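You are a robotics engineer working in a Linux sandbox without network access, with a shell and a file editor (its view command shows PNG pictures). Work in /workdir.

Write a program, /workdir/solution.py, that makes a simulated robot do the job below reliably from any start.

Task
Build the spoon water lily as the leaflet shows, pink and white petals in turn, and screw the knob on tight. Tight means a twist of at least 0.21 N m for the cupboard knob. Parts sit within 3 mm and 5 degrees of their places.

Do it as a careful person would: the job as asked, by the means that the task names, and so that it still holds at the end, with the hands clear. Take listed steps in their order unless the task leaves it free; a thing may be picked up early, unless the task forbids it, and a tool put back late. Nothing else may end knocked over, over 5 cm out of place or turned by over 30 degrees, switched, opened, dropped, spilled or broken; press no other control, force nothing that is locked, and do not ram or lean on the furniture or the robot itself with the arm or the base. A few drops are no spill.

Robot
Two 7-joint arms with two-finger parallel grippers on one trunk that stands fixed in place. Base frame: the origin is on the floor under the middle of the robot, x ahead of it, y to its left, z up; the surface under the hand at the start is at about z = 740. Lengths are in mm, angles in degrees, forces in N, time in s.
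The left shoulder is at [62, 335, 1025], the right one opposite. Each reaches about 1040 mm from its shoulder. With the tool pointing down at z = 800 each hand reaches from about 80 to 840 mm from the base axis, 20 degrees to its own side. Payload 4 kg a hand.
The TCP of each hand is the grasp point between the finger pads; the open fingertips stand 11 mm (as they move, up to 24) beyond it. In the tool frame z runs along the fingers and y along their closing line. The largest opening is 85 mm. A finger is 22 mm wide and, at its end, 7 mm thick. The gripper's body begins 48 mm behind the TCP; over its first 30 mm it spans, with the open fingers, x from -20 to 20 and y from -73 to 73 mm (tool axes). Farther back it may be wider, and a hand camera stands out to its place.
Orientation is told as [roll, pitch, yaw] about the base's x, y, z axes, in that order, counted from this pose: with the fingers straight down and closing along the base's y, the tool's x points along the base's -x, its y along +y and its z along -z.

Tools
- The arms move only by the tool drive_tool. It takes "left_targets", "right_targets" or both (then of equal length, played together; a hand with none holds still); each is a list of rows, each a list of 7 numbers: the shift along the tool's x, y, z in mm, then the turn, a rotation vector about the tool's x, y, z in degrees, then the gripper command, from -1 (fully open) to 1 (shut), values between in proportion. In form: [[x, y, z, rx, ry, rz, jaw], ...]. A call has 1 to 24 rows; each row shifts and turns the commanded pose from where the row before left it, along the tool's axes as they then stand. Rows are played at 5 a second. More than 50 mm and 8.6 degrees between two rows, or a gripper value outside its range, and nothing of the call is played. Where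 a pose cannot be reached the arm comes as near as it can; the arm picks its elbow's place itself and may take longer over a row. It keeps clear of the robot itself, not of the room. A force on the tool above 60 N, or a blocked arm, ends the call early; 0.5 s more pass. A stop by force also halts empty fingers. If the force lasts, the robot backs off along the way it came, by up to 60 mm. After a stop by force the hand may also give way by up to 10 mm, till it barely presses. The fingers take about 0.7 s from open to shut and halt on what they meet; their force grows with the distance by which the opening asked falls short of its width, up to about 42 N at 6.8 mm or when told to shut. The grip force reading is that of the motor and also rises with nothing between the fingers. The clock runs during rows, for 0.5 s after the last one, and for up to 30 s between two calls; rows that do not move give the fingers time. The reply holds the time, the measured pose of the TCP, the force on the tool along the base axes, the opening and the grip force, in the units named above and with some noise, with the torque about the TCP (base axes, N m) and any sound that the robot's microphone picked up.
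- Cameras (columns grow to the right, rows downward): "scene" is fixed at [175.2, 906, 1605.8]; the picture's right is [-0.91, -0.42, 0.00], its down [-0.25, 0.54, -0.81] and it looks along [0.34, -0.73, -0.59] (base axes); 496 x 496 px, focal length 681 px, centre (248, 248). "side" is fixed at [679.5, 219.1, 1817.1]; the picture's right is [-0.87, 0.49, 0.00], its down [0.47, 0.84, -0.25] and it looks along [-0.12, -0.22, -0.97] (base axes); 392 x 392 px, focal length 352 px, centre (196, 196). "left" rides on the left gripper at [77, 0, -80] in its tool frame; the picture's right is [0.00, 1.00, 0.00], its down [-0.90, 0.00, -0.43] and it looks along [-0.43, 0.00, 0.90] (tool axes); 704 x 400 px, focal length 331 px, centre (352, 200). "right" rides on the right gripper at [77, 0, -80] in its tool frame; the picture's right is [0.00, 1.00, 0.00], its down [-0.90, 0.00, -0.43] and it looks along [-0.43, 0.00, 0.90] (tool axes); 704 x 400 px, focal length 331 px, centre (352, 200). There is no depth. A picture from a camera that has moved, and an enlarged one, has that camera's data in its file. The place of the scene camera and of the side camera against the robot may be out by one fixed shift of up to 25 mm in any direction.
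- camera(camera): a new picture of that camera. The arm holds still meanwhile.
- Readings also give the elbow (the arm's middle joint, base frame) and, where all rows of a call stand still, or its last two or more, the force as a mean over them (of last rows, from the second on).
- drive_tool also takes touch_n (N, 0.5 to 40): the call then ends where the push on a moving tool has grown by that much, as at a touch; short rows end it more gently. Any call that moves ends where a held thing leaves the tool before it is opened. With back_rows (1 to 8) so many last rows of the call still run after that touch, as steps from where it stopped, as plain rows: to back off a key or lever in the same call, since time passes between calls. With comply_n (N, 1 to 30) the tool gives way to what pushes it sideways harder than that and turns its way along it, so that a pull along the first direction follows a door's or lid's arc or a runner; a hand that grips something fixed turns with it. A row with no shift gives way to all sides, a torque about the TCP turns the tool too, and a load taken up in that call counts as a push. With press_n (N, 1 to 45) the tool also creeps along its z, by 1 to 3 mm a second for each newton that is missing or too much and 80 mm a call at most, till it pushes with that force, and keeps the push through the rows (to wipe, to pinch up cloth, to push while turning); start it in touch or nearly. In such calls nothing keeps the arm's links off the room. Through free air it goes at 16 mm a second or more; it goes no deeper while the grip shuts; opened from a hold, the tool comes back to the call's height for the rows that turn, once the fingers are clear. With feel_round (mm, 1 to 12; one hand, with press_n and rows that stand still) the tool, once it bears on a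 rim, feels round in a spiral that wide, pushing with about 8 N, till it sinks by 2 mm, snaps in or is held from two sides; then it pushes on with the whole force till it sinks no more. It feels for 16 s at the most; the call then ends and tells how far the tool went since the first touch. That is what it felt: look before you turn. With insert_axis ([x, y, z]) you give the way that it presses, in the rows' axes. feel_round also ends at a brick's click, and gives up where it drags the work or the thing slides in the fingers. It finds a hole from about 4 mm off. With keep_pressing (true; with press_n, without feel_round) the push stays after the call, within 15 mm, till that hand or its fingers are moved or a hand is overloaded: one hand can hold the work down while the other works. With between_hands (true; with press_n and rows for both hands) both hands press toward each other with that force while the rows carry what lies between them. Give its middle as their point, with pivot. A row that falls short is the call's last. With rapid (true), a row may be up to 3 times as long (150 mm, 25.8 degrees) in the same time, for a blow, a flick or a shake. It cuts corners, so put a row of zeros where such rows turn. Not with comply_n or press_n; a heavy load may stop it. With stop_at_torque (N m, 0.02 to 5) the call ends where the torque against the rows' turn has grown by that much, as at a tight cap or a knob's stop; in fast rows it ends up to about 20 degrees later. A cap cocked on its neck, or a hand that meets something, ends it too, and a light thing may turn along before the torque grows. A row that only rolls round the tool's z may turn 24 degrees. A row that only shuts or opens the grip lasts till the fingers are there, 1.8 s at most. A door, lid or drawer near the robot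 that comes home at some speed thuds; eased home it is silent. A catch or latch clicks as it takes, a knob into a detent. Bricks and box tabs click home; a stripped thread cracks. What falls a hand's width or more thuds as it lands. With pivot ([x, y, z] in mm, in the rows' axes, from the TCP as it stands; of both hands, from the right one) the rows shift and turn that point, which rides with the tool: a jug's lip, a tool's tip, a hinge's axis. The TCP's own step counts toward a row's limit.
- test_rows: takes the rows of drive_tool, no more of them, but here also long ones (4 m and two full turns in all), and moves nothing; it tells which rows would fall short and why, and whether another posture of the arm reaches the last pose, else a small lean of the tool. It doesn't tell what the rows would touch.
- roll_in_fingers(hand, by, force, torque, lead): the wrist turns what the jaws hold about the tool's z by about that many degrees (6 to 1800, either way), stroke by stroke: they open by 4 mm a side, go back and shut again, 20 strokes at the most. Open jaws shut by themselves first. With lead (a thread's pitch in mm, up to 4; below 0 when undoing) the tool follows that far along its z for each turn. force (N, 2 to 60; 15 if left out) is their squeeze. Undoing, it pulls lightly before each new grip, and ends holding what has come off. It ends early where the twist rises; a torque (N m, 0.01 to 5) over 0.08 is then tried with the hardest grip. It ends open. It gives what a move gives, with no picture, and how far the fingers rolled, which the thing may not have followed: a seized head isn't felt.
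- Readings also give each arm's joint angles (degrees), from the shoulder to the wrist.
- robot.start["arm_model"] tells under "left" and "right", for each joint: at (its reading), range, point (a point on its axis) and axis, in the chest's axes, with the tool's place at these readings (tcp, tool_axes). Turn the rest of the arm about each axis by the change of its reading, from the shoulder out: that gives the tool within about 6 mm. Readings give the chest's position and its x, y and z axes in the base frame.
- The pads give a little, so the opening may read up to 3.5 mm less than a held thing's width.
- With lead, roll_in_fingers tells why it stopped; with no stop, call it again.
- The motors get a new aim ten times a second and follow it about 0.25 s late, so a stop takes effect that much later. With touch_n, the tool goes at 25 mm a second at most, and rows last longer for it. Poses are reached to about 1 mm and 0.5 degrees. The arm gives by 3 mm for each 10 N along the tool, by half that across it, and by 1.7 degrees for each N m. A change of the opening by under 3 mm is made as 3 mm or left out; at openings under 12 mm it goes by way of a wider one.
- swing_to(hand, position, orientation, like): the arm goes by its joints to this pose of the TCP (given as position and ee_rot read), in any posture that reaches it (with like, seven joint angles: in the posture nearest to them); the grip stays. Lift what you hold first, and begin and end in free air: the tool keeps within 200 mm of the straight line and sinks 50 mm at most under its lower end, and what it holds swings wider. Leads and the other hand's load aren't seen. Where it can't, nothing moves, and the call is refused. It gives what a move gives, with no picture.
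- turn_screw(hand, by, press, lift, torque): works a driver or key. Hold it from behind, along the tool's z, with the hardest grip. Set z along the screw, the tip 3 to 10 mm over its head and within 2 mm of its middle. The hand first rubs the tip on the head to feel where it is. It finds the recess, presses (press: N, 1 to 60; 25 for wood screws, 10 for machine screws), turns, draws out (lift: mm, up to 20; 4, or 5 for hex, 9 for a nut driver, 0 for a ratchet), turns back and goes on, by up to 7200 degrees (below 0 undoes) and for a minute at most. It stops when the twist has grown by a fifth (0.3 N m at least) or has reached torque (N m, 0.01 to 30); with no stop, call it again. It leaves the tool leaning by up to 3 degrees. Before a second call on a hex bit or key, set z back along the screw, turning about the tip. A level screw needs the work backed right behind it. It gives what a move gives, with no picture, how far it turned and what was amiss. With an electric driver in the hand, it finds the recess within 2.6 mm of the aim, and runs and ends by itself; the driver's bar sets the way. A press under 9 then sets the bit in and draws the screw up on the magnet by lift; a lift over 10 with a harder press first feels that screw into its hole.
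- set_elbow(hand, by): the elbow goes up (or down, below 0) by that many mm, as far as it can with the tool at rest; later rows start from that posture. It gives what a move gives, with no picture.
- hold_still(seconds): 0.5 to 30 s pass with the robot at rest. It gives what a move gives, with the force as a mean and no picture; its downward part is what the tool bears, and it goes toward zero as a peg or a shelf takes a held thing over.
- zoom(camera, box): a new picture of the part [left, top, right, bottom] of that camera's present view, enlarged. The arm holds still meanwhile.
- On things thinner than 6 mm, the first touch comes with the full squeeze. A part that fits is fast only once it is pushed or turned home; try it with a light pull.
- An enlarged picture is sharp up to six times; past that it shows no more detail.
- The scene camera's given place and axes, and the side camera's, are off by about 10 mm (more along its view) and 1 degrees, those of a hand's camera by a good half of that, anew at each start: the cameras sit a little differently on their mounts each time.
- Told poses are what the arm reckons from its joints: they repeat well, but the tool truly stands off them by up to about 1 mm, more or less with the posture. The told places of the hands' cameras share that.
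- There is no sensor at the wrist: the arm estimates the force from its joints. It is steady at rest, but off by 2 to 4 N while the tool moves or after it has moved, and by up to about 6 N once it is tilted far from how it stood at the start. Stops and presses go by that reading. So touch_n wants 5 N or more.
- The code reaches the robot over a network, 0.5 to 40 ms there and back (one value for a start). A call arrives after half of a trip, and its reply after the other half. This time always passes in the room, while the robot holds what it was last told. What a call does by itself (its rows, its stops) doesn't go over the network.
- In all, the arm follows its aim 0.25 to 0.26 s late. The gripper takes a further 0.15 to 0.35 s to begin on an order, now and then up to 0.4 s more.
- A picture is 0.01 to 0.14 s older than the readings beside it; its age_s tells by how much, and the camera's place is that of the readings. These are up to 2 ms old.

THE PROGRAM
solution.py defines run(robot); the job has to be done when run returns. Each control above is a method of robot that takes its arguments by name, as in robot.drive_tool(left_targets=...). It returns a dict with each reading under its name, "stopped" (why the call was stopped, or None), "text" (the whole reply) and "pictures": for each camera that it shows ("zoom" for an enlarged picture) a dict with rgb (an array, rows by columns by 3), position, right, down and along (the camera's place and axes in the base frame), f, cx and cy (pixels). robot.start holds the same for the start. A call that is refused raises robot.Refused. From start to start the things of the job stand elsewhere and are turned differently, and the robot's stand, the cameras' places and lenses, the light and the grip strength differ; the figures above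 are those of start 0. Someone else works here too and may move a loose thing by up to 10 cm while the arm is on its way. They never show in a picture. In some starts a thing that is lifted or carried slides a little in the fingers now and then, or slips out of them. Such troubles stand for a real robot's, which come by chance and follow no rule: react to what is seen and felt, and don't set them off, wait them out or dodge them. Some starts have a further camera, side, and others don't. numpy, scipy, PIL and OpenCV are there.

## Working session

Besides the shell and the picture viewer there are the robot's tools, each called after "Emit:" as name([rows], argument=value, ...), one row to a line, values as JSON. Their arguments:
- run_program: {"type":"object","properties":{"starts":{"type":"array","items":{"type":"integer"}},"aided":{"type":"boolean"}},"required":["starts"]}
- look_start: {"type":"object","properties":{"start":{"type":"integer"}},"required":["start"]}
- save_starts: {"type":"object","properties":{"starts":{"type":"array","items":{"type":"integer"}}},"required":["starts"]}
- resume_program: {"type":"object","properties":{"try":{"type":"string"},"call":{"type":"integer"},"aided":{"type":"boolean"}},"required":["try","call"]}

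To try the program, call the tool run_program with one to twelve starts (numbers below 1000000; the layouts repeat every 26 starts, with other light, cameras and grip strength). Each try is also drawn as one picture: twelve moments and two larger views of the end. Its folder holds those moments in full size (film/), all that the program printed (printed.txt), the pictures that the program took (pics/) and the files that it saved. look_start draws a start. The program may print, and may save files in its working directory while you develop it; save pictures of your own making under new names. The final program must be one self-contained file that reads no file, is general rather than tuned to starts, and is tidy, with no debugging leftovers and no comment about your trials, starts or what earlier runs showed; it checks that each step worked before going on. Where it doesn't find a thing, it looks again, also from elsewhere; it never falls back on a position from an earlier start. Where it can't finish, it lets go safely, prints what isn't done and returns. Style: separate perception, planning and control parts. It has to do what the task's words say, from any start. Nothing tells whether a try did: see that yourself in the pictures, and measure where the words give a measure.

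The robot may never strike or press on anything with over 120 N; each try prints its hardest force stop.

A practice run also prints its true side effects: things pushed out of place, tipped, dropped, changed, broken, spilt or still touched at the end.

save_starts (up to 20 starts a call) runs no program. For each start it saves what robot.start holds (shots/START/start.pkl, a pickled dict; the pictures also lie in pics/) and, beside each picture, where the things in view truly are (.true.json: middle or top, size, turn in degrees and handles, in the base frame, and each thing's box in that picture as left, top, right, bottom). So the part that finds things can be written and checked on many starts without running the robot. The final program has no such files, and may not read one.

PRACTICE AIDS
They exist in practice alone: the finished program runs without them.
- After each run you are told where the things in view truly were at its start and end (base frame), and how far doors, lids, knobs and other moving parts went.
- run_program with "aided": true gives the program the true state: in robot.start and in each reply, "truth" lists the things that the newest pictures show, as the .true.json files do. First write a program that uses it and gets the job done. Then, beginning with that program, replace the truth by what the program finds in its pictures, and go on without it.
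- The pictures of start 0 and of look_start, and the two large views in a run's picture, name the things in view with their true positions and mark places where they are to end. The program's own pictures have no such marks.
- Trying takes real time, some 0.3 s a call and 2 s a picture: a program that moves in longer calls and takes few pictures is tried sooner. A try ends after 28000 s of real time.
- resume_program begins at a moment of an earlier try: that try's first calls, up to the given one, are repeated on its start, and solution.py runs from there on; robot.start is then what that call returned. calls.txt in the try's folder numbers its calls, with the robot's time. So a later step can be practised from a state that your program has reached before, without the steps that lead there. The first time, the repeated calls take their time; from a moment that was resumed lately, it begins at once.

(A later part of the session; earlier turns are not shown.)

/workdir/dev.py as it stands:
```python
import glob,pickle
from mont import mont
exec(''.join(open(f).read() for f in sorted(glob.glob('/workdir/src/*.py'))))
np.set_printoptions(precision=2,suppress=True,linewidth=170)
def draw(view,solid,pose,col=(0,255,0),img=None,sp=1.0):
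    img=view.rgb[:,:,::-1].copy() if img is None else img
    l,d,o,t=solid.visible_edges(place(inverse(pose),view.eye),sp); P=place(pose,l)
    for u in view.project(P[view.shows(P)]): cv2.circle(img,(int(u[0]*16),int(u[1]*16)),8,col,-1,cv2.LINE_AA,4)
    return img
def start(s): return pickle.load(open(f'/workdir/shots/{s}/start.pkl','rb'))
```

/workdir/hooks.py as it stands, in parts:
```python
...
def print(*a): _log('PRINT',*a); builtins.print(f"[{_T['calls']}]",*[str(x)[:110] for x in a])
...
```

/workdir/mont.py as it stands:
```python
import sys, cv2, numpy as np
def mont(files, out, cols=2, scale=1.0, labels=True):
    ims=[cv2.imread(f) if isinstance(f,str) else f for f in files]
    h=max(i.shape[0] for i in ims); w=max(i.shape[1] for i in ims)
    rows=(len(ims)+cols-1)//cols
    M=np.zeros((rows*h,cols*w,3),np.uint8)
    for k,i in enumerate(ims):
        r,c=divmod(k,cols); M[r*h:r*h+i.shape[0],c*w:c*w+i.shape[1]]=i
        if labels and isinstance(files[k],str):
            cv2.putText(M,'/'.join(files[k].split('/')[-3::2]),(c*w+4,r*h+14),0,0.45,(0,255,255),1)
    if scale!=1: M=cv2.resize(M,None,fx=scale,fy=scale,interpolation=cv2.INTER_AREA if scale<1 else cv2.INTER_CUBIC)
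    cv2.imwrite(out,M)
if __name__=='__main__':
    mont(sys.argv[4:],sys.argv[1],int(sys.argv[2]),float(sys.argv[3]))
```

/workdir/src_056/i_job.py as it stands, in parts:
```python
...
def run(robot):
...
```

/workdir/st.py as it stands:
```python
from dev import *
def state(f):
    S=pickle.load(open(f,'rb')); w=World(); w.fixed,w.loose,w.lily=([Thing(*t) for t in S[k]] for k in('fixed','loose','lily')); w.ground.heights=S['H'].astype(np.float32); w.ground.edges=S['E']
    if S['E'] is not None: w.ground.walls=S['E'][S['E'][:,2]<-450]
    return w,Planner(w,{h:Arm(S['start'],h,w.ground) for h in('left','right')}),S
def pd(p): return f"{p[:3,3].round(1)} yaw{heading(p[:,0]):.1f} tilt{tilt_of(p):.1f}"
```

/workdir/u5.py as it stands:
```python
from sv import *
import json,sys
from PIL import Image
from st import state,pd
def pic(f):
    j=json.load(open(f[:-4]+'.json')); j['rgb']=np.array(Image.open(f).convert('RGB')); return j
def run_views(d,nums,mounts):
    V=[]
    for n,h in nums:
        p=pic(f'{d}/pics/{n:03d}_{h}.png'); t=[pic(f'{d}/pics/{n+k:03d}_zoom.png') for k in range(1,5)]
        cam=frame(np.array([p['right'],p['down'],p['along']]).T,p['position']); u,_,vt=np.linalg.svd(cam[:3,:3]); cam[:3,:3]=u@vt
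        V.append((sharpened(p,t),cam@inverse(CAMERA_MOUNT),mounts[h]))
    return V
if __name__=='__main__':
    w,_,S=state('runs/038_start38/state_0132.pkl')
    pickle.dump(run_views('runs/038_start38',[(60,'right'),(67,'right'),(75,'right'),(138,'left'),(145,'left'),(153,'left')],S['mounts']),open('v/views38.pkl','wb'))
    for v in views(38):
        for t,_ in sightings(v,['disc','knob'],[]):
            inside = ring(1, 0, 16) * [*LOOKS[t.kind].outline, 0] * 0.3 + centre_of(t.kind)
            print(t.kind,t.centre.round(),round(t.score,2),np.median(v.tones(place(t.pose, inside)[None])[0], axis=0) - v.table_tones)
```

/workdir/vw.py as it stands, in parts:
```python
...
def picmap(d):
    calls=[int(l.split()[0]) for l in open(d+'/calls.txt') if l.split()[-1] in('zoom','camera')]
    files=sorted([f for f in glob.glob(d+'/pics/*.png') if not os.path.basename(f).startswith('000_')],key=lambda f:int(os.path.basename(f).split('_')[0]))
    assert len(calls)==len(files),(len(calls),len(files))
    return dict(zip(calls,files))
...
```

Emit:
run_program(starts=[180,181,182,183,184,185,186,187,188,189,190,191])

```text
start 180: the program ran to its end; ended at 1941 s after 1307 calls; force stops 0; side effects: none; picture: runs/059_start180/film.png
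truly, at the start (base frame, mm): lily stand middle [649.0, 18.0, 795.0], turned -128.0 degrees; tart tin middle [465.0, -212.0, 748.0], turned 92.0 degrees; large hub middle [571.0, -484.0, 756.0], turned 173.0 degrees; soup spoon middle [421.0, 373.0, 743.0], turned -1.0 degrees; soup spoon middle [894.0, 327.0, 743.0], turned 50.0 degrees; soup spoon middle [537.0, 27.0, 743.0], turned 180.0 degrees; soup spoon middle [730.0, 296.0, 743.0], turned 25.0 degrees; soup spoon middle [812.0, 442.0, 743.0], turned -145.0 degrees; soup spoon middle [449.0, 223.0, 743.0], turned -62.0 degrees; soup spoon middle [728.0, 199.0, 743.0], turned -96.0 degrees; soup spoon middle [509.0, 88.0, 743.0], turned 178.0 degrees; small hub middle [895.0, -277.0, 761.0], turned -165.0 degrees; teaspoon middle [638.0, -383.0, 742.0], turned 16.0 degrees; teaspoon middle [448.0, -129.0, 742.0], turned 123.0 degrees; teaspoon middle [658.0, -98.0, 742.0], turned 2.0 degrees; teaspoon middle [575.0, -217.0, 742.0], turned -104.0 degrees
truly, at the end (base frame, mm): lily stand middle [649.0, 18.0, 795.0], turned -128.0 degrees; tart tin middle [649.0, 17.0, 770.0], turned 101.0 degrees; large hub middle [649.0, 18.0, 780.0], turned -152.0 degrees; soup spoon middle [588.0, -15.0, 787.0], turned -152.0 degrees; soup spoon middle [630.0, -49.0, 787.0], turned -107.0 degrees; soup spoon middle [682.0, -43.0, 787.0], turned -62.0 degrees; soup spoon middle [716.0, -2.0, 787.0], turned -17.0 degrees; soup spoon middle [711.0, 50.0, 787.0], turned 28.0 degrees; soup spoon middle [670.0, 84.0, 787.0], turned 73.0 degrees; soup spoon middle [617.0, 79.0, 787.0], turned 118.0 degrees; soup spoon middle [583.0, 38.0, 787.0], turned 163.0 degrees; small hub middle [649.0, 18.0, 818.0], turned 180.0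 degrees; teaspoon middle [601.0, 18.0, 817.0], turned 180.0 degrees; teaspoon middle [626.0, 61.0, 817.0], turned 120.0 degrees; teaspoon middle [673.0, -24.0, 817.0], turned -60.0 degrees; teaspoon middle [698.0, 18.0, 817.0], turned 0.0 degrees
[321] Trying again: a move was stopped: stopped in row 3 (right hand): the held thing left the tool; the commanded p
[582] Trying again: a swing was stopped: stopped (left hand): the held thing left the tool; the commanded pose is no
[734] Trying again: the arm has no room to take the pink spoon so.
[1303] The lily is built, and its knob is tightened with about 0.28 N m.

start 181: the program ran to its end; ended at 1796 s after 1181 calls; force stops 0; side effects: none; picture: runs/059_start181/film.png
truly, at the start (base frame, mm): lily stand middle [593.0, -8.0, 795.0], turned -177.0 degrees; tart tin middle [380.0, -110.0, 748.0], turned -69.0 degrees; large hub middle [454.0, -316.0, 756.0], turned 22.0 degrees; soup spoon middle [467.0, 97.0, 743.0], turned -101.0 degrees; soup spoon middle [380.0, 184.0, 743.0], turned -93.0 degrees; soup spoon middle [733.0, 29.0, 743.0], turned -137.0 degrees; soup spoon middle [610.0, 122.0, 761.0], turned 93.0 degrees; soup spoon middle [790.0, 343.0, 743.0], turned -145.0 degrees; soup spoon middle [465.0, 405.0, 743.0], turned -145.0 degrees; soup spoon middle [746.0, 110.0, 743.0], turned 129.0 degrees; soup spoon middle [454.0, 292.0, 743.0], turned -168.0 degrees; small hub middle [671.0, -419.0, 761.0], turned 46.0 degrees; teaspoon middle [777.0, -424.0, 742.0], turned 109.0 degrees; teaspoon middle [657.0, -112.0, 742.0], turned -13.0 degrees; teaspoon middle [546.0, -212.0, 742.0], turned 18.0 degrees; teaspoon middle [613.0, -126.0, 742.0], turned 162.0 degrees
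truly, at the end (base frame, mm): lily stand middle [593.0, -8.0, 795.0], turned -177.0 degrees; tart tin middle [593.0, -9.0, 770.0], turned 119.0 degrees; large hub middle [593.0, -9.0, 780.0], turned -1.0 degrees; soup spoon middle [592.0, -79.0, 787.0], turned -91.0 degrees; soup spoon middle [545.0, 41.0, 787.0], turned 134.0 degrees; soup spoon middle [663.0, -11.0, 787.0], turned -1.0 degrees; soup spoon middle [544.0, -58.0, 787.0], turned -136.0 degrees; soup spoon middle [524.0, -8.0, 787.0], turned 179.0 degrees; soup spoon middle [644.0, 39.0, 787.0], turned 44.0 degrees; soup spoon middle [594.0, 60.0, 787.0], turned 89.0 degrees; soup spoon middle [642.0, -59.0, 787.0], turned -46.0 degrees; small hub middle [593.0, -8.0, 818.0], turned -121.0 degrees; teaspoon middle [618.0, 34.0, 817.0], turned 59.0 degrees; teaspoon middle [642.0, -9.0, 817.0], turned -1.0 degrees; teaspoon middle [617.0, -51.0, 817.0], turned -61.0 degrees; teaspoon middle [570.0, 34.0, 817.0], turned 119.0 degrees
[1176] The lily is built, and its knob is tightened with about 0.29 N m.

start 182: the program ran to its end; ended at 2363 s after 1598 calls; force stops 0; side effects: none; picture: runs/059_start182/film.png
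truly, at the start (base frame, mm): lily stand middle [654.0, -133.0, 795.0], turned -77.0 degrees; tart tin middle [396.0, -260.0, 748.0], turned -119.0 degrees; large hub middle [503.0, -536.0, 756.0], turned 174.0 degrees; soup spoon middle [414.0, 233.0, 743.0], turned -74.0 degrees; soup spoon middle [589.0, 327.0, 743.0], turned -172.0 degrees; soup spoon middle [501.0, -61.0, 743.0], turned -147.0 degrees; soup spoon middle [524.0, 128.0, 743.0], turned -85.0 degrees; soup spoon middle [662.0, 211.0, 763.0], turned -110.0 degrees; soup spoon middle [759.0, 260.0, 743.0], turned 110.0 degrees; soup spoon middle [822.0, 147.0, 743.0], turned 163.0 degrees; soup spoon middle [736.0, 2.0, 743.0], turned 116.0 degrees; small hub middle [479.0, -406.0, 761.0], turned -51.0 degrees; teaspoon middle [729.0, -423.0, 760.0], turned -156.0 degrees; teaspoon middle [721.0, -294.0, 760.0], turned -86.0 degrees; teaspoon middle [868.0, -415.0, 742.0], turned 50.0 degrees; teaspoon middle [768.0, -370.0, 742.0], turned 12.0 degrees
truly, at the end (base frame, mm): lily stand middle [618.0, -194.0, 795.0], turned -80.0 degrees; tart tin middle [618.0, -194.0, 770.0], turned -150.0 degrees; large hub middle [618.0, -195.0, 780.0], turned 128.0 degrees; soup spoon middle [575.0, -140.0, 787.0], turned 128.0 degrees; soup spoon middle [687.0, -203.0, 787.0], turned -7.0 degrees; soup spoon middle [672.0, -152.0, 787.0], turned 38.0 degrees; soup spoon middle [609.0, -264.0, 787.0], turned -97.0 degrees; soup spoon middle [563.0, -237.0, 787.0], turned -142.0 degrees; soup spoon middle [549.0, -187.0, 787.0], turned 173.0 degrees; soup spoon middle [661.0, -249.0, 787.0], turned -52.0 degrees; soup spoon middle [626.0, -126.0, 787.0], turned 83.0 degrees; small hub middle [618.0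, -194.0, 818.0], turned 7.0 degrees; teaspoon middle [588.0, -155.0, 817.0], turned 127.0 degrees; teaspoon middle [636.0, -149.0, 817.0], turned 67.0 degrees; teaspoon middle [599.0, -239.0, 817.0], turned -113.0 degrees; teaspoon middle [569.0, -200.0, 817.0], turned -173.0 degrees
[484] Trying again: a swing was stopped: stopped (left hand): the held thing left the tool; the commanded pose is no
[557] Trying again: the teaspoon is no longer where it was.
[682] Trying again: the teaspoon is no longer where it was.
[1321] Trying again: a move was stopped: stopped in row 3 (right hand): the held thing left the tool; the commanded p
[1594] The lily is built, and its knob is tightened with about 0.31 N m.

start 183: the program ran to its end; ended at 1960 s after 1233 calls; force stops 0; side effects: none; picture: runs/059_start183/film.png
truly, at the start (base frame, mm): lily stand middle [668.0, -66.0, 795.0], turned 82.0 degrees; tart tin middle [544.0, -219.0, 748.0], turned -93.0 degrees; large hub middle [381.0, -159.0, 756.0], turned 94.0 degrees; soup spoon middle [442.0, 81.0, 743.0], turned -51.0 degrees; soup spoon middle [460.0, 168.0, 743.0], turned -156.0 degrees; soup spoon middle [508.0, -35.0, 743.0], turned 177.0 degrees; soup spoon middle [634.0, 187.0, 763.0], turned -167.0 degrees; soup spoon middle [696.0, 311.0, 743.0], turned 75.0 degrees; soup spoon middle [884.0, 260.0, 743.0], turned -152.0 degrees; soup spoon middle [650.0, 456.0, 743.0], turned -166.0 degrees; soup spoon middle [712.0, 57.0, 743.0], turned 130.0 degrees; small hub middle [558.0, -384.0, 761.0], turned -110.0 degrees; teaspoon middle [656.0, -166.0, 742.0], turned -58.0 degrees; teaspoon middle [568.0, -456.0, 742.0], turned -175.0 degrees; teaspoon middle [769.0,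 -410.0, 742.0], turned -166.0 degrees; teaspoon middle [337.0, -342.0, 742.0], turned 70.0 degrees
truly, at the end (base frame, mm): lily stand middle [668.0, -66.0, 795.0], turned 81.0 degrees; tart tin middle [669.0, -66.0, 770.0], turned -78.0 degrees; large hub middle [668.0, -65.0, 780.0], turned 91.0 degrees; soup spoon middle [718.0, -113.0, 787.0], turned -44.0 degrees; soup spoon middle [738.0, -64.0, 787.0], turned 1.0 degrees; soup spoon middle [717.0, -15.0, 787.0], turned 46.0 degrees; soup spoon middle [599.0, -66.0, 787.0], turned -179.0 degrees; soup spoon middle [618.0, -16.0, 787.0], turned 136.0 degrees; soup spoon middle [667.0, 5.0, 787.0], turned 91.0 degrees; soup spoon middle [620.0, -115.0, 787.0], turned -134.0 degrees; soup spoon middle [669.0, -134.0, 787.0], turned -89.0 degrees; small hub middle [668.0, -66.0, 818.0], turned 135.0 degrees; teaspoon middle [680.0, -19.0, 817.0], turned 75.0 degrees; teaspoon middle [634.0, -31.0, 817.0], turned 135.0 degrees; teaspoon middle [620.0, -78.0, 817.0], turned -165.0 degrees; teaspoon middle [715.0, -54.0, 817.0], turned 15.0 degrees
[187] Trying again: the large hub is no longer where it was.
[1231] The lily is built, and its knob is tightened with about 0.28 N m.

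start 184: the program ran to its end; ended at 2012 s after 1322 calls; force stops 0; side effects: none; picture: runs/059_start184/film.png
truly, at the start (base frame, mm): lily stand middle [659.0, -71.0, 795.0], turned -118.0 degrees; tart tin middle [523.0, -287.0, 748.0], turned -90.0 degrees; large hub middle [697.0, -465.0, 756.0], turned 25.0 degrees; soup spoon middle [605.0, 354.0, 743.0], turned -7.0 degrees; soup spoon middle [781.0, 223.0, 743.0], turned -26.0 degrees; soup spoon middle [698.0, 305.0, 743.0], turned -89.0 degrees; soup spoon middle [693.0, 61.0, 743.0], turned 68.0 degrees; soup spoon middle [833.0, 289.0, 743.0], turned 61.0 degrees; soup spoon middle [344.0, 362.0, 743.0], turned -61.0 degrees; soup spoon middle [648.0, 182.0, 767.0], turned -8.0 degrees; soup spoon middle [461.0, 92.0, 743.0], turned -148.0 degrees; small hub middle [551.0, -419.0, 761.0], turned 43.0 degrees; teaspoon middle [369.0, 17.0, 742.0], turned -82.0 degrees; teaspoon middle [479.0, -132.0, 742.0], turned 132.0 degrees; teaspoon middle [710.0, -213.0, 760.0], turned -106.0 degrees; teaspoon middle [926.0, -341.0, 742.0], turned -126.0 degrees
truly, at the end (base frame, mm): lily stand middle [658.0, -71.0, 795.0], turned -120.0 degrees; tart tin middle [659.0, -72.0, 770.0], turned -82.0 degrees; large hub middle [658.0, -72.0, 780.0], turned -168.0 degrees; soup spoon middle [673.0, -140.0, 787.0], turned -78.0 degrees; soup spoon middle [716.0, -110.0, 787.0], turned -33.0 degrees; soup spoon middle [590.0, -86.0, 787.0], turned -168.0 degrees; soup spoon middle [621.0, -130.0, 787.0], turned -123.0 degrees; soup spoon middle [726.0, -57.0, 787.0], turned 12.0 degrees; soup spoon middle [600.0, -34.0, 787.0], turned 147.0 degrees; soup spoon middle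 [644.0, -4.0, 787.0], turned 102.0 degrees; soup spoon middle [696.0, -13.0, 787.0], turned 57.0 degrees; small hub middle [658.0, -71.0, 818.0], turned -169.0 degrees; teaspoon middle [674.0, -25.0, 817.0], turned 71.0 degrees; teaspoon middle [642.0, -117.0, 817.0], turned -109.0 degrees; teaspoon middle [690.0, -107.0, 817.0], turned -49.0 degrees; teaspoon middle [706.0, -62.0, 817.0], turned 11.0 degrees
[307] Trying again: a move was stopped: stopped in row 3 (right hand): the held thing left the tool; the commanded p
[1320] The lily is built, and its knob is tightened with about 0.29 N m.

start 185: the program ran to its end; ended at 1913 s after 1306 calls; force stops 0; side effects: none; picture: runs/059_start185/film.png
truly, at the start (base frame, mm): lily stand middle [387.0, 89.0, 795.0], turned -146.0 degrees; tart tin middle [452.0, -273.0, 748.0], turned -110.0 degrees; large hub middle [481.0, -503.0, 756.0], turned 8.0 degrees; soup spoon middle [397.0, 357.0, 743.0], turned -73.0 degrees; soup spoon middle [715.0, 0.0, 743.0], turned 176.0 degrees; soup spoon middle [446.0, 227.0, 743.0], turned 5.0 degrees; soup spoon middle [774.0, 233.0, 743.0], turned 66.0 degrees; soup spoon middle [660.0, 295.0, 761.0], turned -101.0 degrees; soup spoon middle [682.0, 205.0, 767.0], turned 0.0 degrees; soup spoon middle [557.0, 247.0, 743.0], turned -81.0 degrees; soup spoon middle [653.0, -102.0, 743.0], turned -51.0 degrees; small hub middle [694.0, -458.0, 761.0], turned 68.0 degrees; teaspoon middle [565.0, -147.0, 742.0], turned -98.0 degrees; teaspoon middle [669.0, -365.0, 760.0], turned 131.0 degrees; teaspoon middle [290.0, -311.0, 742.0], turned -45.0 degrees; teaspoon middle [635.0, -443.0, 742.0], turned -171.0 degrees
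truly, at the end (base frame, mm): lily stand middle [386.0, 89.0, 795.0], turned -147.0 degrees; tart tin middle [385.0, 89.0, 770.0], turned -127.0 degrees; large hub middle [386.0, 89.0, 780.0], turned -121.0 degrees; soup spoon middle [318.0, 72.0, 787.0], turned -166.0 degrees; soup spoon middle [351.0, 29.0, 787.0], turned -121.0 degrees; soup spoon middle [403.0, 22.0, 787.0], turned -76.0 degrees; soup spoon middle [421.0, 149.0, 787.0], turned 59.0 degrees; soup spoon middle [368.0, 157.0, 787.0], turned 104.0 degrees; soup spoon middle [446.0, 54.0, 787.0], turned -31.0 degrees; soup spoon middle [453.0, 106.0, 787.0], turned 14.0 degrees; soup spoon middle [326.0, 125.0, 787.0], turned 149.0 degrees; small hub middle [387.0, 89.0, 818.0], turned 106.0 degrees; teaspoon middle [353.0, 54.0, 817.0], turned -134.0 degrees; teaspoon middle [373.0, 136.0, 817.0], turned 106.0 degrees; teaspoon middle [421.0, 124.0, 817.0], turned 46.0 degrees; teaspoon middle [340.0, 101.0, 817.0], turned 166.0 degrees
[579] Trying again: the pink spoon is no longer where it was.
[829] Trying again: a swing was stopped: stopped (right hand): the held thing left the tool; the commanded pose is n
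[1304] The lily is built, and its knob is tightened with about 0.34 N m.

start 186: the program ran to its end; ended at 2084 s after 1379 calls; force stops 0; side effects: none; picture: runs/059_start186/film.png
truly, at the start (base frame, mm): lily stand middle [579.0, -7.0, 795.0], turned 80.0 degrees; tart tin middle [447.0, -316.0, 748.0], turned 88.0 degrees; large hub middle [503.0, -469.0, 756.0], turned -171.0 degrees; soup spoon middle [605.0, 303.0, 767.0], turned 173.0 degrees; soup spoon middle [377.0, 258.0, 743.0], turned 48.0 degrees; soup spoon middle [402.0, -43.0, 743.0], turned -137.0 degrees; soup spoon middle [569.0, 190.0, 743.0], turned 64.0 degrees; soup spoon middle [767.0, 318.0, 743.0], turned 13.0 degrees; soup spoon middle [526.0, 100.0, 743.0], turned 174.0 degrees; soup spoon middle [795.0, 258.0, 743.0], turned -37.0 degrees; soup spoon middle [622.0, 441.0, 743.0], turned -126.0 degrees; small hub middle [749.0, -467.0, 761.0], turned -134.0 degrees; teaspoon middle [584.0, -336.0, 750.0], turned -77.0 degrees; teaspoon middle [708.0, -11.0, 742.0], turned 94.0 degrees; teaspoon middle [520.0, -179.0, 742.0], turned -12.0 degrees; teaspoon middle [665.0, -158.0, 742.0], turned -47.0 degrees
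truly, at the end (base frame, mm): lily stand middle [579.0, -7.0, 795.0], turned 80.0 degrees; tart tin middle [580.0, -7.0, 770.0], turned 72.0 degrees; large hub middle [579.0, -6.0, 780.0], turned 179.0 degrees; soup spoon middle [581.0, 63.0, 787.0], turned 89.0 degrees; soup spoon middle [530.0, 44.0, 787.0], turned 134.0 degrees; soup spoon middle [648.0, -9.0, 787.0], turned -1.0 degrees; soup spoon middle [529.0, -55.0, 787.0], turned -136.0 degrees; soup spoon middle [577.0, -76.0, 787.0], turned -91.0 degrees; soup spoon middle [629.0, 41.0, 787.0], turned 44.0 degrees; soup spoon middle [509.0, -5.0, 787.0], turned 179.0 degrees; soup spoon middle [627.0, -57.0, 787.0], turned -46.0 degrees; small hub middle [579.0, -7.0, 818.0], turned -152.0 degrees; teaspoon middle [622.0, 16.0, 817.0], turned 28.0 degrees; teaspoon middle [536.0, -30.0, 817.0], turned -152.0 degrees; teaspoon middle [538.0, 19.0, 817.0], turned 148.0 degrees; teaspoon middle [581.0, 41.0, 817.0], turned 88.0 degrees
[1377] The lily is built, and its knob is tightened with about 0.33 N m.

start 187: the program ran to its end; ended at 2046 s after 1351 calls; force stops 0; side effects: none; picture: runs/059_start187/film.png
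truly, at the start (base frame, mm): lily stand middle [675.0, 0.0, 795.0], turned -90.0 degrees; tart tin middle [582.0, -219.0, 748.0], turned -90.0 degrees; large hub middle [507.0, -406.0, 756.0], turned -160.0 degrees; soup spoon middle [836.0, 322.0, 743.0], turned 16.0 degrees; soup spoon middle [563.0, 308.0, 743.0], turned -18.0 degrees; soup spoon middle [488.0, 72.0, 743.0], turned -82.0 degrees; soup spoon middle [552.0, 139.0, 743.0], turned -167.0 degrees; soup spoon middle [712.0, 518.0, 743.0], turned -129.0 degrees; soup spoon middle [454.0, 279.0, 743.0], turned -45.0 degrees; soup spoon middle [792.0, 213.0, 743.0], turned -150.0 degrees; soup spoon middle [730.0, 121.0, 743.0], turned -4.0 degrees; small hub middle [715.0, -449.0, 761.0], turned 133.0 degrees; teaspoon middle [581.0, 65.0, 742.0], turned -117.0 degrees; teaspoon middle [445.0, -181.0, 742.0], turned -139.0 degrees; teaspoon middle [757.0, 16.0, 742.0], turned -29.0 degrees; teaspoon middle [785.0, -303.0, 760.0], turned -127.0 degrees
truly, at the end (base frame, mm): lily stand middle [653.0, -13.0, 795.0], turned -92.0 degrees; tart tin middle [654.0, -13.0, 770.0], turned 84.0 degrees; large hub middle [653.0, -14.0, 780.0], turned 29.0 degrees; soup spoon middle [720.0, -34.0, 787.0], turned -16.0 degrees; soup spoon middle [592.0, -47.0, 787.0], turned -151.0 degrees; soup spoon middle [673.0, 53.0, 787.0], turned 74.0 degrees; soup spoon middle [686.0, -75.0, 787.0], turned -61.0 degrees; soup spoon middle [587.0, 6.0, 787.0], turned 164.0 degrees; soup spoon middle [714.0, 19.0, 787.0], turned 29.0 degrees; soup spoon middle [634.0, -81.0, 787.0], turned -106.0 degrees; soup spoon middle [620.0, 47.0, 787.0], turned 119.0 degrees; small hub middle [652.0, -13.0, 818.0], turned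 -167.0 degrees; teaspoon middle [619.0, 23.0, 817.0], turned 133.0 degrees; teaspoon middle [605.0, -24.0, 817.0], turned -167.0 degrees; teaspoon middle [638.0, -59.0, 817.0], turned -107.0 degrees; teaspoon middle [667.0, 34.0, 817.0], turned 73.0 degrees
[1348] The lily is built, and its knob is tightened with about 0.30 N m.

start 188: the program ran to its end; ended at 1948 s after 1279 calls; force stops 0; side effects: none; picture: runs/059_start188/film.png
truly, at the start (base frame, mm): lily stand middle [622.0, 75.0, 795.0], turned -106.0 degrees; tart tin middle [520.0, -130.0, 748.0], turned 127.0 degrees; large hub middle [401.0, -381.0, 756.0], turned 82.0 degrees; soup spoon middle [400.0, 213.0, 743.0], turned 65.0 degrees; soup spoon middle [549.0, 337.0, 743.0], turned -129.0 degrees; soup spoon middle [777.0, 358.0, 743.0], turned -133.0 degrees; soup spoon middle [563.0, 505.0, 743.0], turned -179.0 degrees; soup spoon middle [682.0, 415.0, 767.0], turned 0.0 degrees; soup spoon middle [609.0, 195.0, 744.0], turned -6.0 degrees; soup spoon middle [453.0, 398.0, 743.0], turned 169.0 degrees; soup spoon middle [701.0, 546.0, 743.0], turned -101.0 degrees; small hub middle [606.0, -447.0, 761.0], turned -10.0 degrees; teaspoon middle [440.0, 95.0, 742.0], turned 144.0 degrees; teaspoon middle [715.0, -76.0, 742.0], turned 154.0 degrees; teaspoon middle [839.0, -236.0, 742.0], turned -22.0 degrees; teaspoon middle [631.0, -108.0, 742.0], turned 87.0 degrees
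truly, at the end (base frame, mm): lily stand middle [622.0, 75.0, 795.0], turned -106.0 degrees; tart tin middle [622.0, 75.0, 770.0], turned -60.0 degrees; large hub middle [622.0, 75.0, 780.0], turned 165.0 degrees; soup spoon middle [588.0, 136.0, 787.0], turned 120.0 degrees; soup spoon middle [604.0, 8.0, 787.0], turned -105.0 degrees; soup spoon middle [682.0, 110.0, 787.0], turned 30.0 degrees; soup spoon middle [640.0, 143.0, 787.0], turned 75.0 degrees; soup spoon middle [657.0, 16.0, 787.0], turned -60.0 degrees; soup spoon middle [689.0, 57.0, 787.0], turned -15.0 degrees; soup spoon middle [562.0, 41.0, 787.0], turned -150.0 degrees; soup spoon middle [555.0, 94.0, 787.0], turned 165.0 degrees; small hub middle [623.0, 75.0, 818.0], turned 120.0 degrees; teaspoon middle [671.0, 75.0, 817.0], turned 0.0 degrees; teaspoon middle [648.0, 33.0, 817.0], turned -60.0 degrees; teaspoon middle [647.0, 117.0, 817.0], turned 60.0 degrees; teaspoon middle [598.0, 117.0, 817.0], turned 120.0 degrees
[390] Trying again: the white spoon is no longer where it was.
[639] Trying again: the white spoon lies otherwise than it seemed.
[653] Trying again: the white spoon lies otherwise than it seemed.
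[666] Trying again: the white spoon lies otherwise than it seemed.
[678] Trying again: the white spoon lies otherwise than it seemed.
[1276] The lily is built, and its knob is tightened with about 0.29 N m.

start 189: the program ran to its end; ended at 1895 s after 1236 calls; force stops 0; side effects: none; picture: runs/059_start189/film.png
truly, at the start (base frame, mm): lily stand middle [639.0, 61.0, 795.0], turned -88.0 degrees; tart tin middle [398.0, 117.0, 748.0], turned 159.0 degrees; large hub middle [388.0, -333.0, 756.0], turned -131.0 degrees; soup spoon middle [632.0, 523.0, 743.0], turned 160.0 degrees; soup spoon middle [559.0, 419.0, 743.0], turned -89.0 degrees; soup spoon middle [432.0, 233.0, 743.0], turned 8.0 degrees; soup spoon middle [542.0, 279.0, 743.0], turned -90.0 degrees; soup spoon middle [686.0, 186.0, 743.0], turned 84.0 degrees; soup spoon middle [763.0, 420.0, 743.0], turned -79.0 degrees; soup spoon middle [682.0, 295.0, 767.0], turned 0.0 degrees; soup spoon middle [430.0, 431.0, 743.0], turned -38.0 degrees; small hub middle [528.0, -448.0, 761.0], turned 143.0 degrees; teaspoon middle [718.0, -345.0, 742.0], turned -75.0 degrees; teaspoon middle [579.0, -34.0, 742.0], turned -97.0 degrees; teaspoon middle [495.0, -289.0, 742.0], turned 73.0 degrees; teaspoon middle [510.0, -51.0, 742.0], turned 178.0 degrees
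truly, at the end (base frame, mm): lily stand middle [639.0, 61.0, 795.0], turned -89.0 degrees; tart tin middle [638.0, 61.0, 770.0], turned -36.0 degrees; large hub middle [639.0, 61.0, 780.0], turned -46.0 degrees; soup spoon middle [590.0, 111.0, 787.0], turned 134.0 degrees; soup spoon middle [569.0, 61.0, 787.0], turned 179.0 degrees; soup spoon middle [689.0, 109.0, 787.0], turned 44.0 degrees; soup spoon middle [638.0, -9.0, 787.0], turned -91.0 degrees; soup spoon middle [589.0, 12.0, 787.0], turned -136.0 degrees; soup spoon middle [708.0, 60.0, 787.0], turned -1.0 degrees; soup spoon middle [687.0, 11.0, 787.0], turned -46.0 degrees; soup spoon middle [639.0, 130.0, 787.0], turned 89.0 degrees; small hub middle [639.0, 61.0, 818.0], turned -17.0 degrees; teaspoon middle [686.0, 48.0, 817.0], turned -17.0 degrees; teaspoon middle [604.0, 28.0, 817.0], turned -137.0 degrees; teaspoon middle [650.0, 14.0, 817.0], turned -77.0 degrees; teaspoon middle [628.0, 108.0, 817.0], turned 103.0 degrees
[645] Trying again: there is less room round the pink spoon than it seemed.
[1233] The lily is built, and its knob is tightened with about 0.33 N m.

start 190: the program ran to its end; ended at 1455 s after 1009 calls; force stops 0; side effects: none; picture: runs/059_start190/film.png
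truly, at the start (base frame, mm): lily stand middle [612.0, 20.0, 795.0], turned 176.0 degrees; tart tin middle [586.0, -238.0, 748.0], turned -85.0 degrees; large hub middle [560.0, -371.0, 756.0], turned 55.0 degrees; soup spoon middle [586.0, 405.0, 743.0], turned -145.0 degrees; soup spoon middle [628.0, 305.0, 767.0], turned 180.0 degrees; soup spoon middle [702.0, 498.0, 743.0], turned -47.0 degrees; soup spoon middle [635.0, 145.0, 743.0], turned -44.0 degrees; soup spoon middle [770.0, 156.0, 743.0], turned 124.0 degrees; soup spoon middle [735.0, 357.0, 743.0], turned -75.0 degrees; soup spoon middle [732.0, 245.0, 767.0], turned 0.0 degrees; soup spoon middle [886.0, 341.0, 743.0], turned -164.0 degrees; small hub middle [418.0, -166.0, 761.0], turned 73.0 degrees; teaspoon middle [682.0, -53.0, 742.0], turned -106.0 degrees; teaspoon middle [690.0, -446.0, 742.0], turned 98.0 degrees; teaspoon middle [810.0, -321.0, 742.0], turned -15.0 degrees; teaspoon middle [426.0, 27.0, 742.0], turned -54.0 degrees
truly, at the end (base frame, mm): lily stand middle [612.0, 20.0, 795.0], turned 176.0 degrees; tart tin middle [612.0, 19.0, 770.0], turned -90.0 degrees; large hub middle [611.0, 19.0, 780.0], turned -150.0 degrees; soup spoon middle [594.0, -48.0, 787.0], turned -105.0 degrees; soup spoon middle [671.0, 54.0, 787.0], turned 30.0 degrees; soup spoon middle [629.0, 86.0, 787.0], turned 75.0 degrees; soup spoon middle [577.0, 80.0, 787.0], turned 120.0 degrees; soup spoon middle [807.0, 39.0, 750.0], turned 110.0 degrees; soup spoon middle [647.0, -40.0, 787.0], turned -60.0 degrees; soup spoon middle [678.0, 1.0, 787.0], turned -15.0 degrees; soup spoon middle [551.0, -16.0, 787.0], turned -150.0 degrees; small hub middle [418.0, -166.0, 761.0], turned 73.0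 degrees; teaspoon middle [481.0, -270.0, 742.0], turned 0.0 degrees; teaspoon middle [690.0, -446.0, 742.0], turned 98.0 degrees; teaspoon middle [810.0, -321.0, 742.0], turned -15.0 degrees; teaspoon middle [426.0, 27.0, 742.0], turned -54.0 degrees
[203] Trying again: there is less room round the teaspoon than it seemed.
[218] Trying again: there is less room round the teaspoon than it seemed.
[233] Trying again: there is less room round the teaspoon than it seemed.
[249] Trying again: there is less room round the teaspoon than it seemed.
[505] Trying again: a swing was stopped: stopped (left hand): the held thing left the tool; the commanded pose is no
[628] Trying again: a swing was stopped: stopped (left hand): the held thing left the tool; the commanded pose is no
[808] Trying again: the white spoon can't be taken as it seems to lie.
[825] Trying again: the white spoon can't be taken as it seems to lie.
[840] Trying again: the white spoon can't be taken as it seems to lie.
[855] Trying again: the white spoon can't be taken as it seems to lie.
[870] Trying again: the white spoon can't be taken as it seems to lie.
[885] Trying again: the white spoon can't be taken as it seems to lie.
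[900] Trying again: the white spoon can't be taken as it seems to lie.
[915] Trying again: the white spoon can't be taken as it seems to lie.
[930] Trying again: the white spoon can't be taken as it seems to lie.
[945] Trying again: the white spoon can't be taken as it seems to lie.
[960] Trying again: the white spoon can't be taken as it seems to lie.
[975] Trying again: the white spoon can't be taken as it seems to lie.
[990] Trying again: the white spoon can't be taken as it seems to lie.
[1005] Trying again: the white spoon can't be taken as it seems to lie.
[1006] Stopped: a step keeps failing. Not built in: white spoon, small hub, teaspoon, disc, knob.

start 191: the program ran to its end; ended at 2211 s after 1432 calls; force stops 0; side effects: none; picture: runs/059_start191/film.png
truly, at the start (base frame, mm): lily stand middle [490.0, -52.0, 795.0], turned 85.0 degrees; tart tin middle [563.0, -292.0, 748.0], turned -83.0 degrees; large hub middle [590.0, -421.0, 756.0], turned -101.0 degrees; soup spoon middle [818.0, 337.0, 743.0], turned -115.0 degrees; soup spoon middle [449.0, 360.0, 743.0], turned 109.0 degrees; soup spoon middle [413.0, 54.0, 743.0], turned 93.0 degrees; soup spoon middle [570.0, 183.0, 761.0], turned -47.0 degrees; soup spoon middle [661.0, 439.0, 743.0], turned -63.0 degrees; soup spoon middle [418.0, 309.0, 743.0], turned -53.0 degrees; soup spoon middle [675.0, 171.0, 743.0], turned 59.0 degrees; soup spoon middle [616.0, 74.0, 743.0], turned -43.0 degrees; small hub middle [539.0, -537.0, 761.0], turned -179.0 degrees; teaspoon middle [621.0, -54.0, 742.0], turned -18.0 degrees; teaspoon middle [554.0, -206.0, 742.0], turned 110.0 degrees; teaspoon middle [830.0, -432.0, 742.0], turned -115.0 degrees; teaspoon middle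 [926.0, -324.0, 742.0], turned -150.0 degrees
truly, at the end (base frame, mm): lily stand middle [490.0, -52.0, 795.0], turned 85.0 degrees; tart tin middle [490.0, -51.0, 770.0], turned -91.0 degrees; large hub middle [491.0, -52.0, 780.0], turned -135.0 degrees; soup spoon middle [442.0, -2.0, 787.0], turned 135.0 degrees; soup spoon middle [561.0, -52.0, 787.0], turned 0.0 degrees; soup spoon middle [541.0, -3.0, 787.0], turned 45.0 degrees; soup spoon middle [492.0, 18.0, 787.0], turned 90.0 degrees; soup spoon middle [442.0, -101.0, 787.0], turned -135.0 degrees; soup spoon middle [491.0, -121.0, 787.0], turned -90.0 degrees; soup spoon middle [540.0, -101.0, 787.0], turned -45.0 degrees; soup spoon middle [422.0, -51.0, 787.0], turned 180.0 degrees; small hub middle [490.0, -52.0, 818.0], turned 44.0 degrees; teaspoon middle [524.0, -18.0, 817.0], turned 44.0 degrees; teaspoon middle [443.0, -38.0, 817.0], turned 164.0 degrees; teaspoon middle [502.0, -99.0, 817.0], turned -76.0 degrees; teaspoon middle [478.0, -5.0, 817.0], turned 104.0 degrees
[356] Trying again: there is less room round the pink spoon than it seemed.
[531] Trying again: the white spoon is no longer where it was.
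[1085] Trying again: the arm has no room to take the teaspoon so.
[1192] Trying again: there is less room round the teaspoon than it seemed.
[1257] Trying again: the arm has no room to take the teaspoon so.
[1430] The lily is built, and its knob is tightened with about 0.38 N m.
```

```bash
cd /workdir && python lg.py -b runs/059_start190 | cut -c1-190 | head -50; grep -n 'review' runs/059_start190/log.txt | awk -F'[][ ]' '$2>600 && $2<860' | cut -c1-200
```

```text
== runs/059_start190
     107 169s survey missing [] cpu106
150 r large (559,-371) t0 p-0 l0 sN c0.3 ch.84[0.0,-0.1,-4.2|-0.1,-0.2,-0.1] in[0.0,-0.3,-0.9] ok.82[-0.3,-0.3,-0.8|0.4]
191 r teaspoon (680,-9) t29 p-21 l13 CLEAR w8 sN c4.5
     203 348s PRINT Trying again: there is less room round the teaspoon than it seemed.
204 l teaspoon (678,-8) t30 p-50 l23 CLEAR w8 sN c2.5
     218 387s PRINT Trying again: there is less room round the teaspoon than it seemed.
219 r teaspoon (680,-9) t29 p-21 l12 CLEAR w8 sN c5.5
     233 423s PRINT Trying again: there is less room round the teaspoon than it seemed.
234 l teaspoon (678,-8) t30 p-30 l8 CLEAR w8 sN c4.0 cl.83[4.3,0.0,-2.5|0.8,-6.0,-0.1]
     249 459s PRINT Trying again: there is less room round the teaspoon than it seemed.
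250 l teaspoon (680,-10) t24 p-35 l14 CLEAR w28 sN c3.6
480 l white (797,122) t24 p5 l29 s7 c0.4
     505 call swing_to {} stopped: stopped (left hand): the held thing left the tool {} [776.7, 138.8, 894.6] [-0.8, 0.9, -0.1] 0.0 [0.1, -0.18, -0.01]
     505 794s PRINT Trying again: a swing was stopped: stopped (left hand): the held thing left the tool; the commanded pose is now the measured one.
     523 807s review +white spoon [821.3 0.2 763. ] yaw110.8 tilt168.2 s0.85
609 l pink (668,305) t4 p-0 l4 s2 c1.0
     628 call swing_to {} stopped: stopped (left hand): the held thing left the tool {} [671.9, 252.4, 870.7] [0.0, 0.6, 1.1] 0.0 [0.02, 0.13, -0.17]
     628 954s PRINT Trying again: a swing was stopped: stopped (left hand): the held thing left the tool; the commanded pose is now the measured one.
     645 965s review +pink spoon [667. 168.1 763.8] yaw144.7 tilt41.4 s0.84
733 l pink (724,399) t23 p-23 l0 DRAG w0 sN c5.2
     753 1116s push pull [ 0. 136. 0.] 
     808 1178s LOSE white spoon [821.3 0.2 763. ] yaw110.8 tilt168.2 opening 15.9
     808 1178s PRINT Trying again: the white spoon can't be taken as it seems to lie.
     825 1198s review +white spoon [821.4 -0.9 760.9] yaw110.7 tilt166.5 s0.84
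     825 1198s LOSE white spoon [821.4 -0.9 760.9] yaw110.7 tilt166.5 opening 85.3
     825 1198s PRINT Trying again: the white spoon can't be taken as it seems to lie.
     840 1218s review +white spoon [821.4 -1.1 761. ] yaw110.8 tilt166.4 s0.84
     840 1218s LOSE white spoon [821.4 -1.1 761. ] yaw110.8 tilt166.4 opening 85.3
     840 1218s PRINT Trying again: the white spoon can't be taken as it seems to lie.
     855 1238s review +white spoon [821.5 -1. 761.1] yaw110.8 tilt166.4 s0.84
     855 1238s LOSE white spoon [821.5 -1. 761.1] yaw110.8 tilt166.4 opening 85.3
     855 1238s PRINT Trying again: the white spoon can't be taken as it seems to lie.
     870 1258s review +white spoon [821.6 -1.1 760.9] yaw110.8 tilt166.3 s0.84
     870 1258s LOSE white spoon [821.6 -1.1 760.9] yaw110.8 tilt166.3 opening 85.3
     870 1258s PRINT Trying again: the white spoon can't be taken as it seems to lie.
     885 1277s review +white spoon [821.4 -1. 760.9] yaw110.7 tilt166.3 s0.84
     885 1277s LOSE white spoon [821.4 -1. 760.9] yaw110.7 tilt166.3 opening 85.3
     885 1277s PRINT Trying again: the white spoon can't be taken as it seems to lie.
     900 1298s review +white spoon [821.3 -1. 760.9] yaw110.8 tilt166.3 s0.84
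     900 1298s LOSE white spoon [821.3 -1. 760.9] yaw110.8 tilt166.3 opening 85.3
     900 1298s PRINT Trying again: the white spoon can't be taken as it seems to lie.
     915 1317s review +white spoon [821.4 -1. 760.9] yaw110.8 tilt166.4 s0.84
     915 1317s LOSE white spoon [821.4 -1. 760.9] yaw110.8 tilt166.4 opening 85.3
     915 1317s PRINT Trying again: the white spoon can't be taken as it seems to lie.
     930 1337s review +white spoon [821.2 -1.1 760.9] yaw110.7 tilt166.3 s0.84
     930 1337s LOSE white spoon [821.2 -1.1 760.9] yaw110.7 tilt166.3 opening 85.3
     930 1337s PRINT Trying again: the white spoon can't be taken as it seems to lie.
     945 1357s review +white spoon [821.4 -0.7 760.9] yaw110.8 tilt166.3 s0.84
     945 1357s LOSE white spoon [821.4 -0.7 760.9] yaw110.8 tilt166.3 opening 85.3
125:[645 965s]    review +pink spoon [667.  168.1 763.8] yaw144.7 tilt41.4 s0.84
152:[770 1127s]    review +pink spoon [680.9 489.7 740.5] yaw-24.3 tilt23.8 s0.83
168:[825 1198s]    review +white spoon [821.4  -0.9 760.9] yaw110.7 tilt166.5 s0.84
173:[840 1218s]    review +white spoon [821.4  -1.1 761. ] yaw110.8 tilt166.4 s0.84
178:[855 1238s]    review +white spoon [821.5  -1.  761.1] yaw110.8 tilt166.4 s0.84
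```

View /workdir/runs/059_start190/film.png

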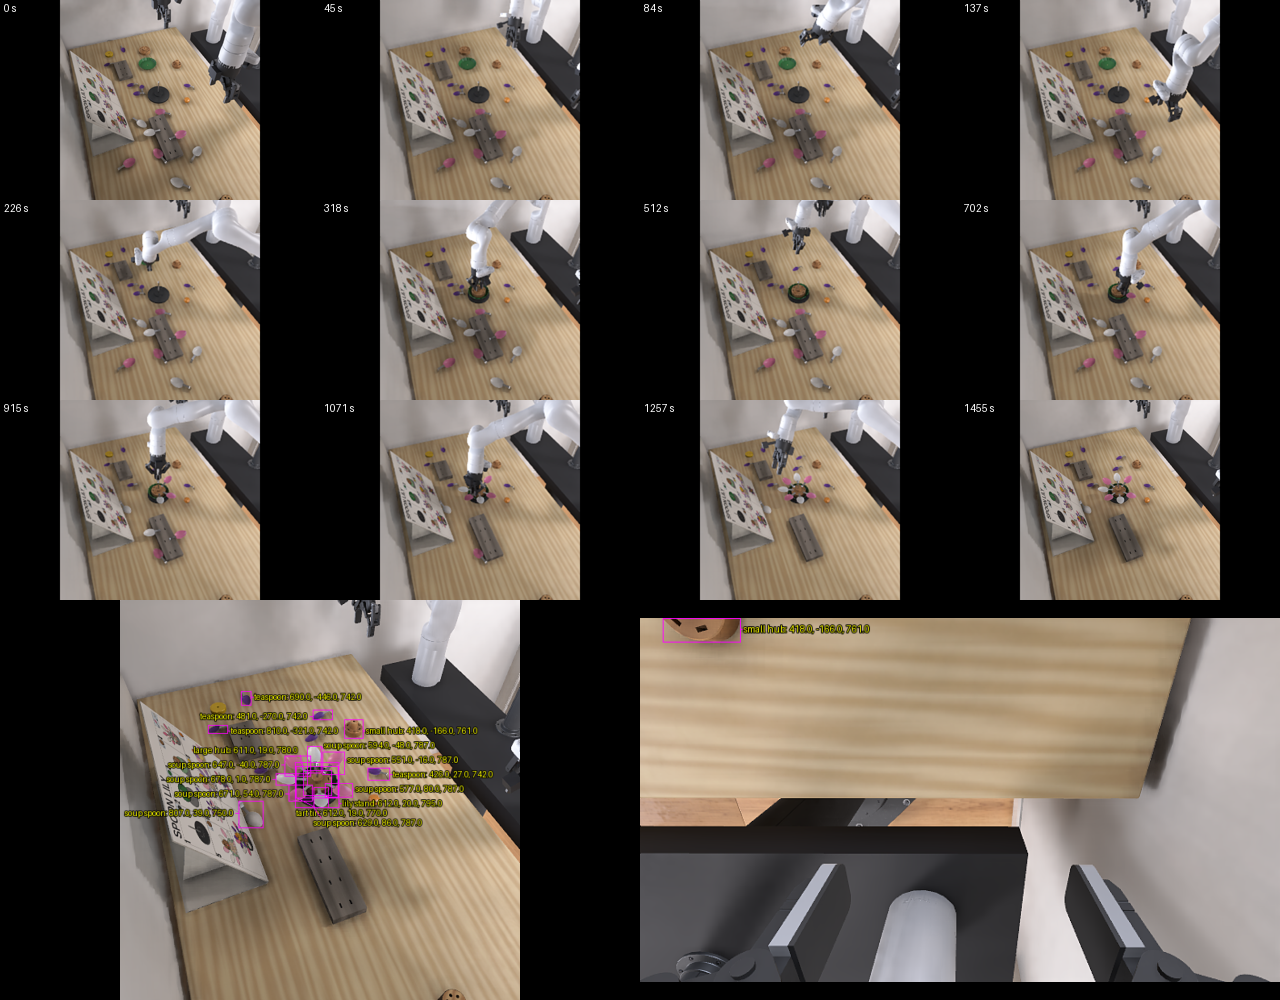

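```bash
cd /workdir && cat > b3.py <<'E'
from vw import *
from st import state,pd
d='runs/059_start190'
pm=picmap(d); fs=[pm[c] for c in sorted(pm) if 808<c<826 and 'zoom' not in pm[c]]; print(fs)
import subprocess; subprocess.run(['python','mont.py','v/m.png','2','1.2',*fs])
print(sorted(os.listdir(d))[-30:])
E
python b3.py
```

```text
['runs/059_start190/pics/868_left.png', 'runs/059_start190/pics/875_left.png']
['state_0250.pkl', 'state_0301.pkl', 'state_0344.pkl', 'state_0393.pkl', 'state_0436.pkl', 'state_0480.pkl', 'state_0505.pkl', 'state_0523.pkl', 'state_0566.pkl', 'state_0609.pkl', 'state_0628.pkl', 'state_0645.pkl', 'state_0686.pkl', 'state_0733.pkl', 'state_0770.pkl', 'state_0808.pkl', 'state_0825.pkl', 'state_0840.pkl', 'state_0855.pkl', 'state_0870.pkl', 'state_0885.pkl', 'state_0900.pkl', 'state_0915.pkl', 'state_0930.pkl', 'state_0945.pkl', 'state_0960.pkl', 'state_0975.pkl', 'state_0990.pkl', 'state_1005.pkl', 'state_1009.pkl']
```

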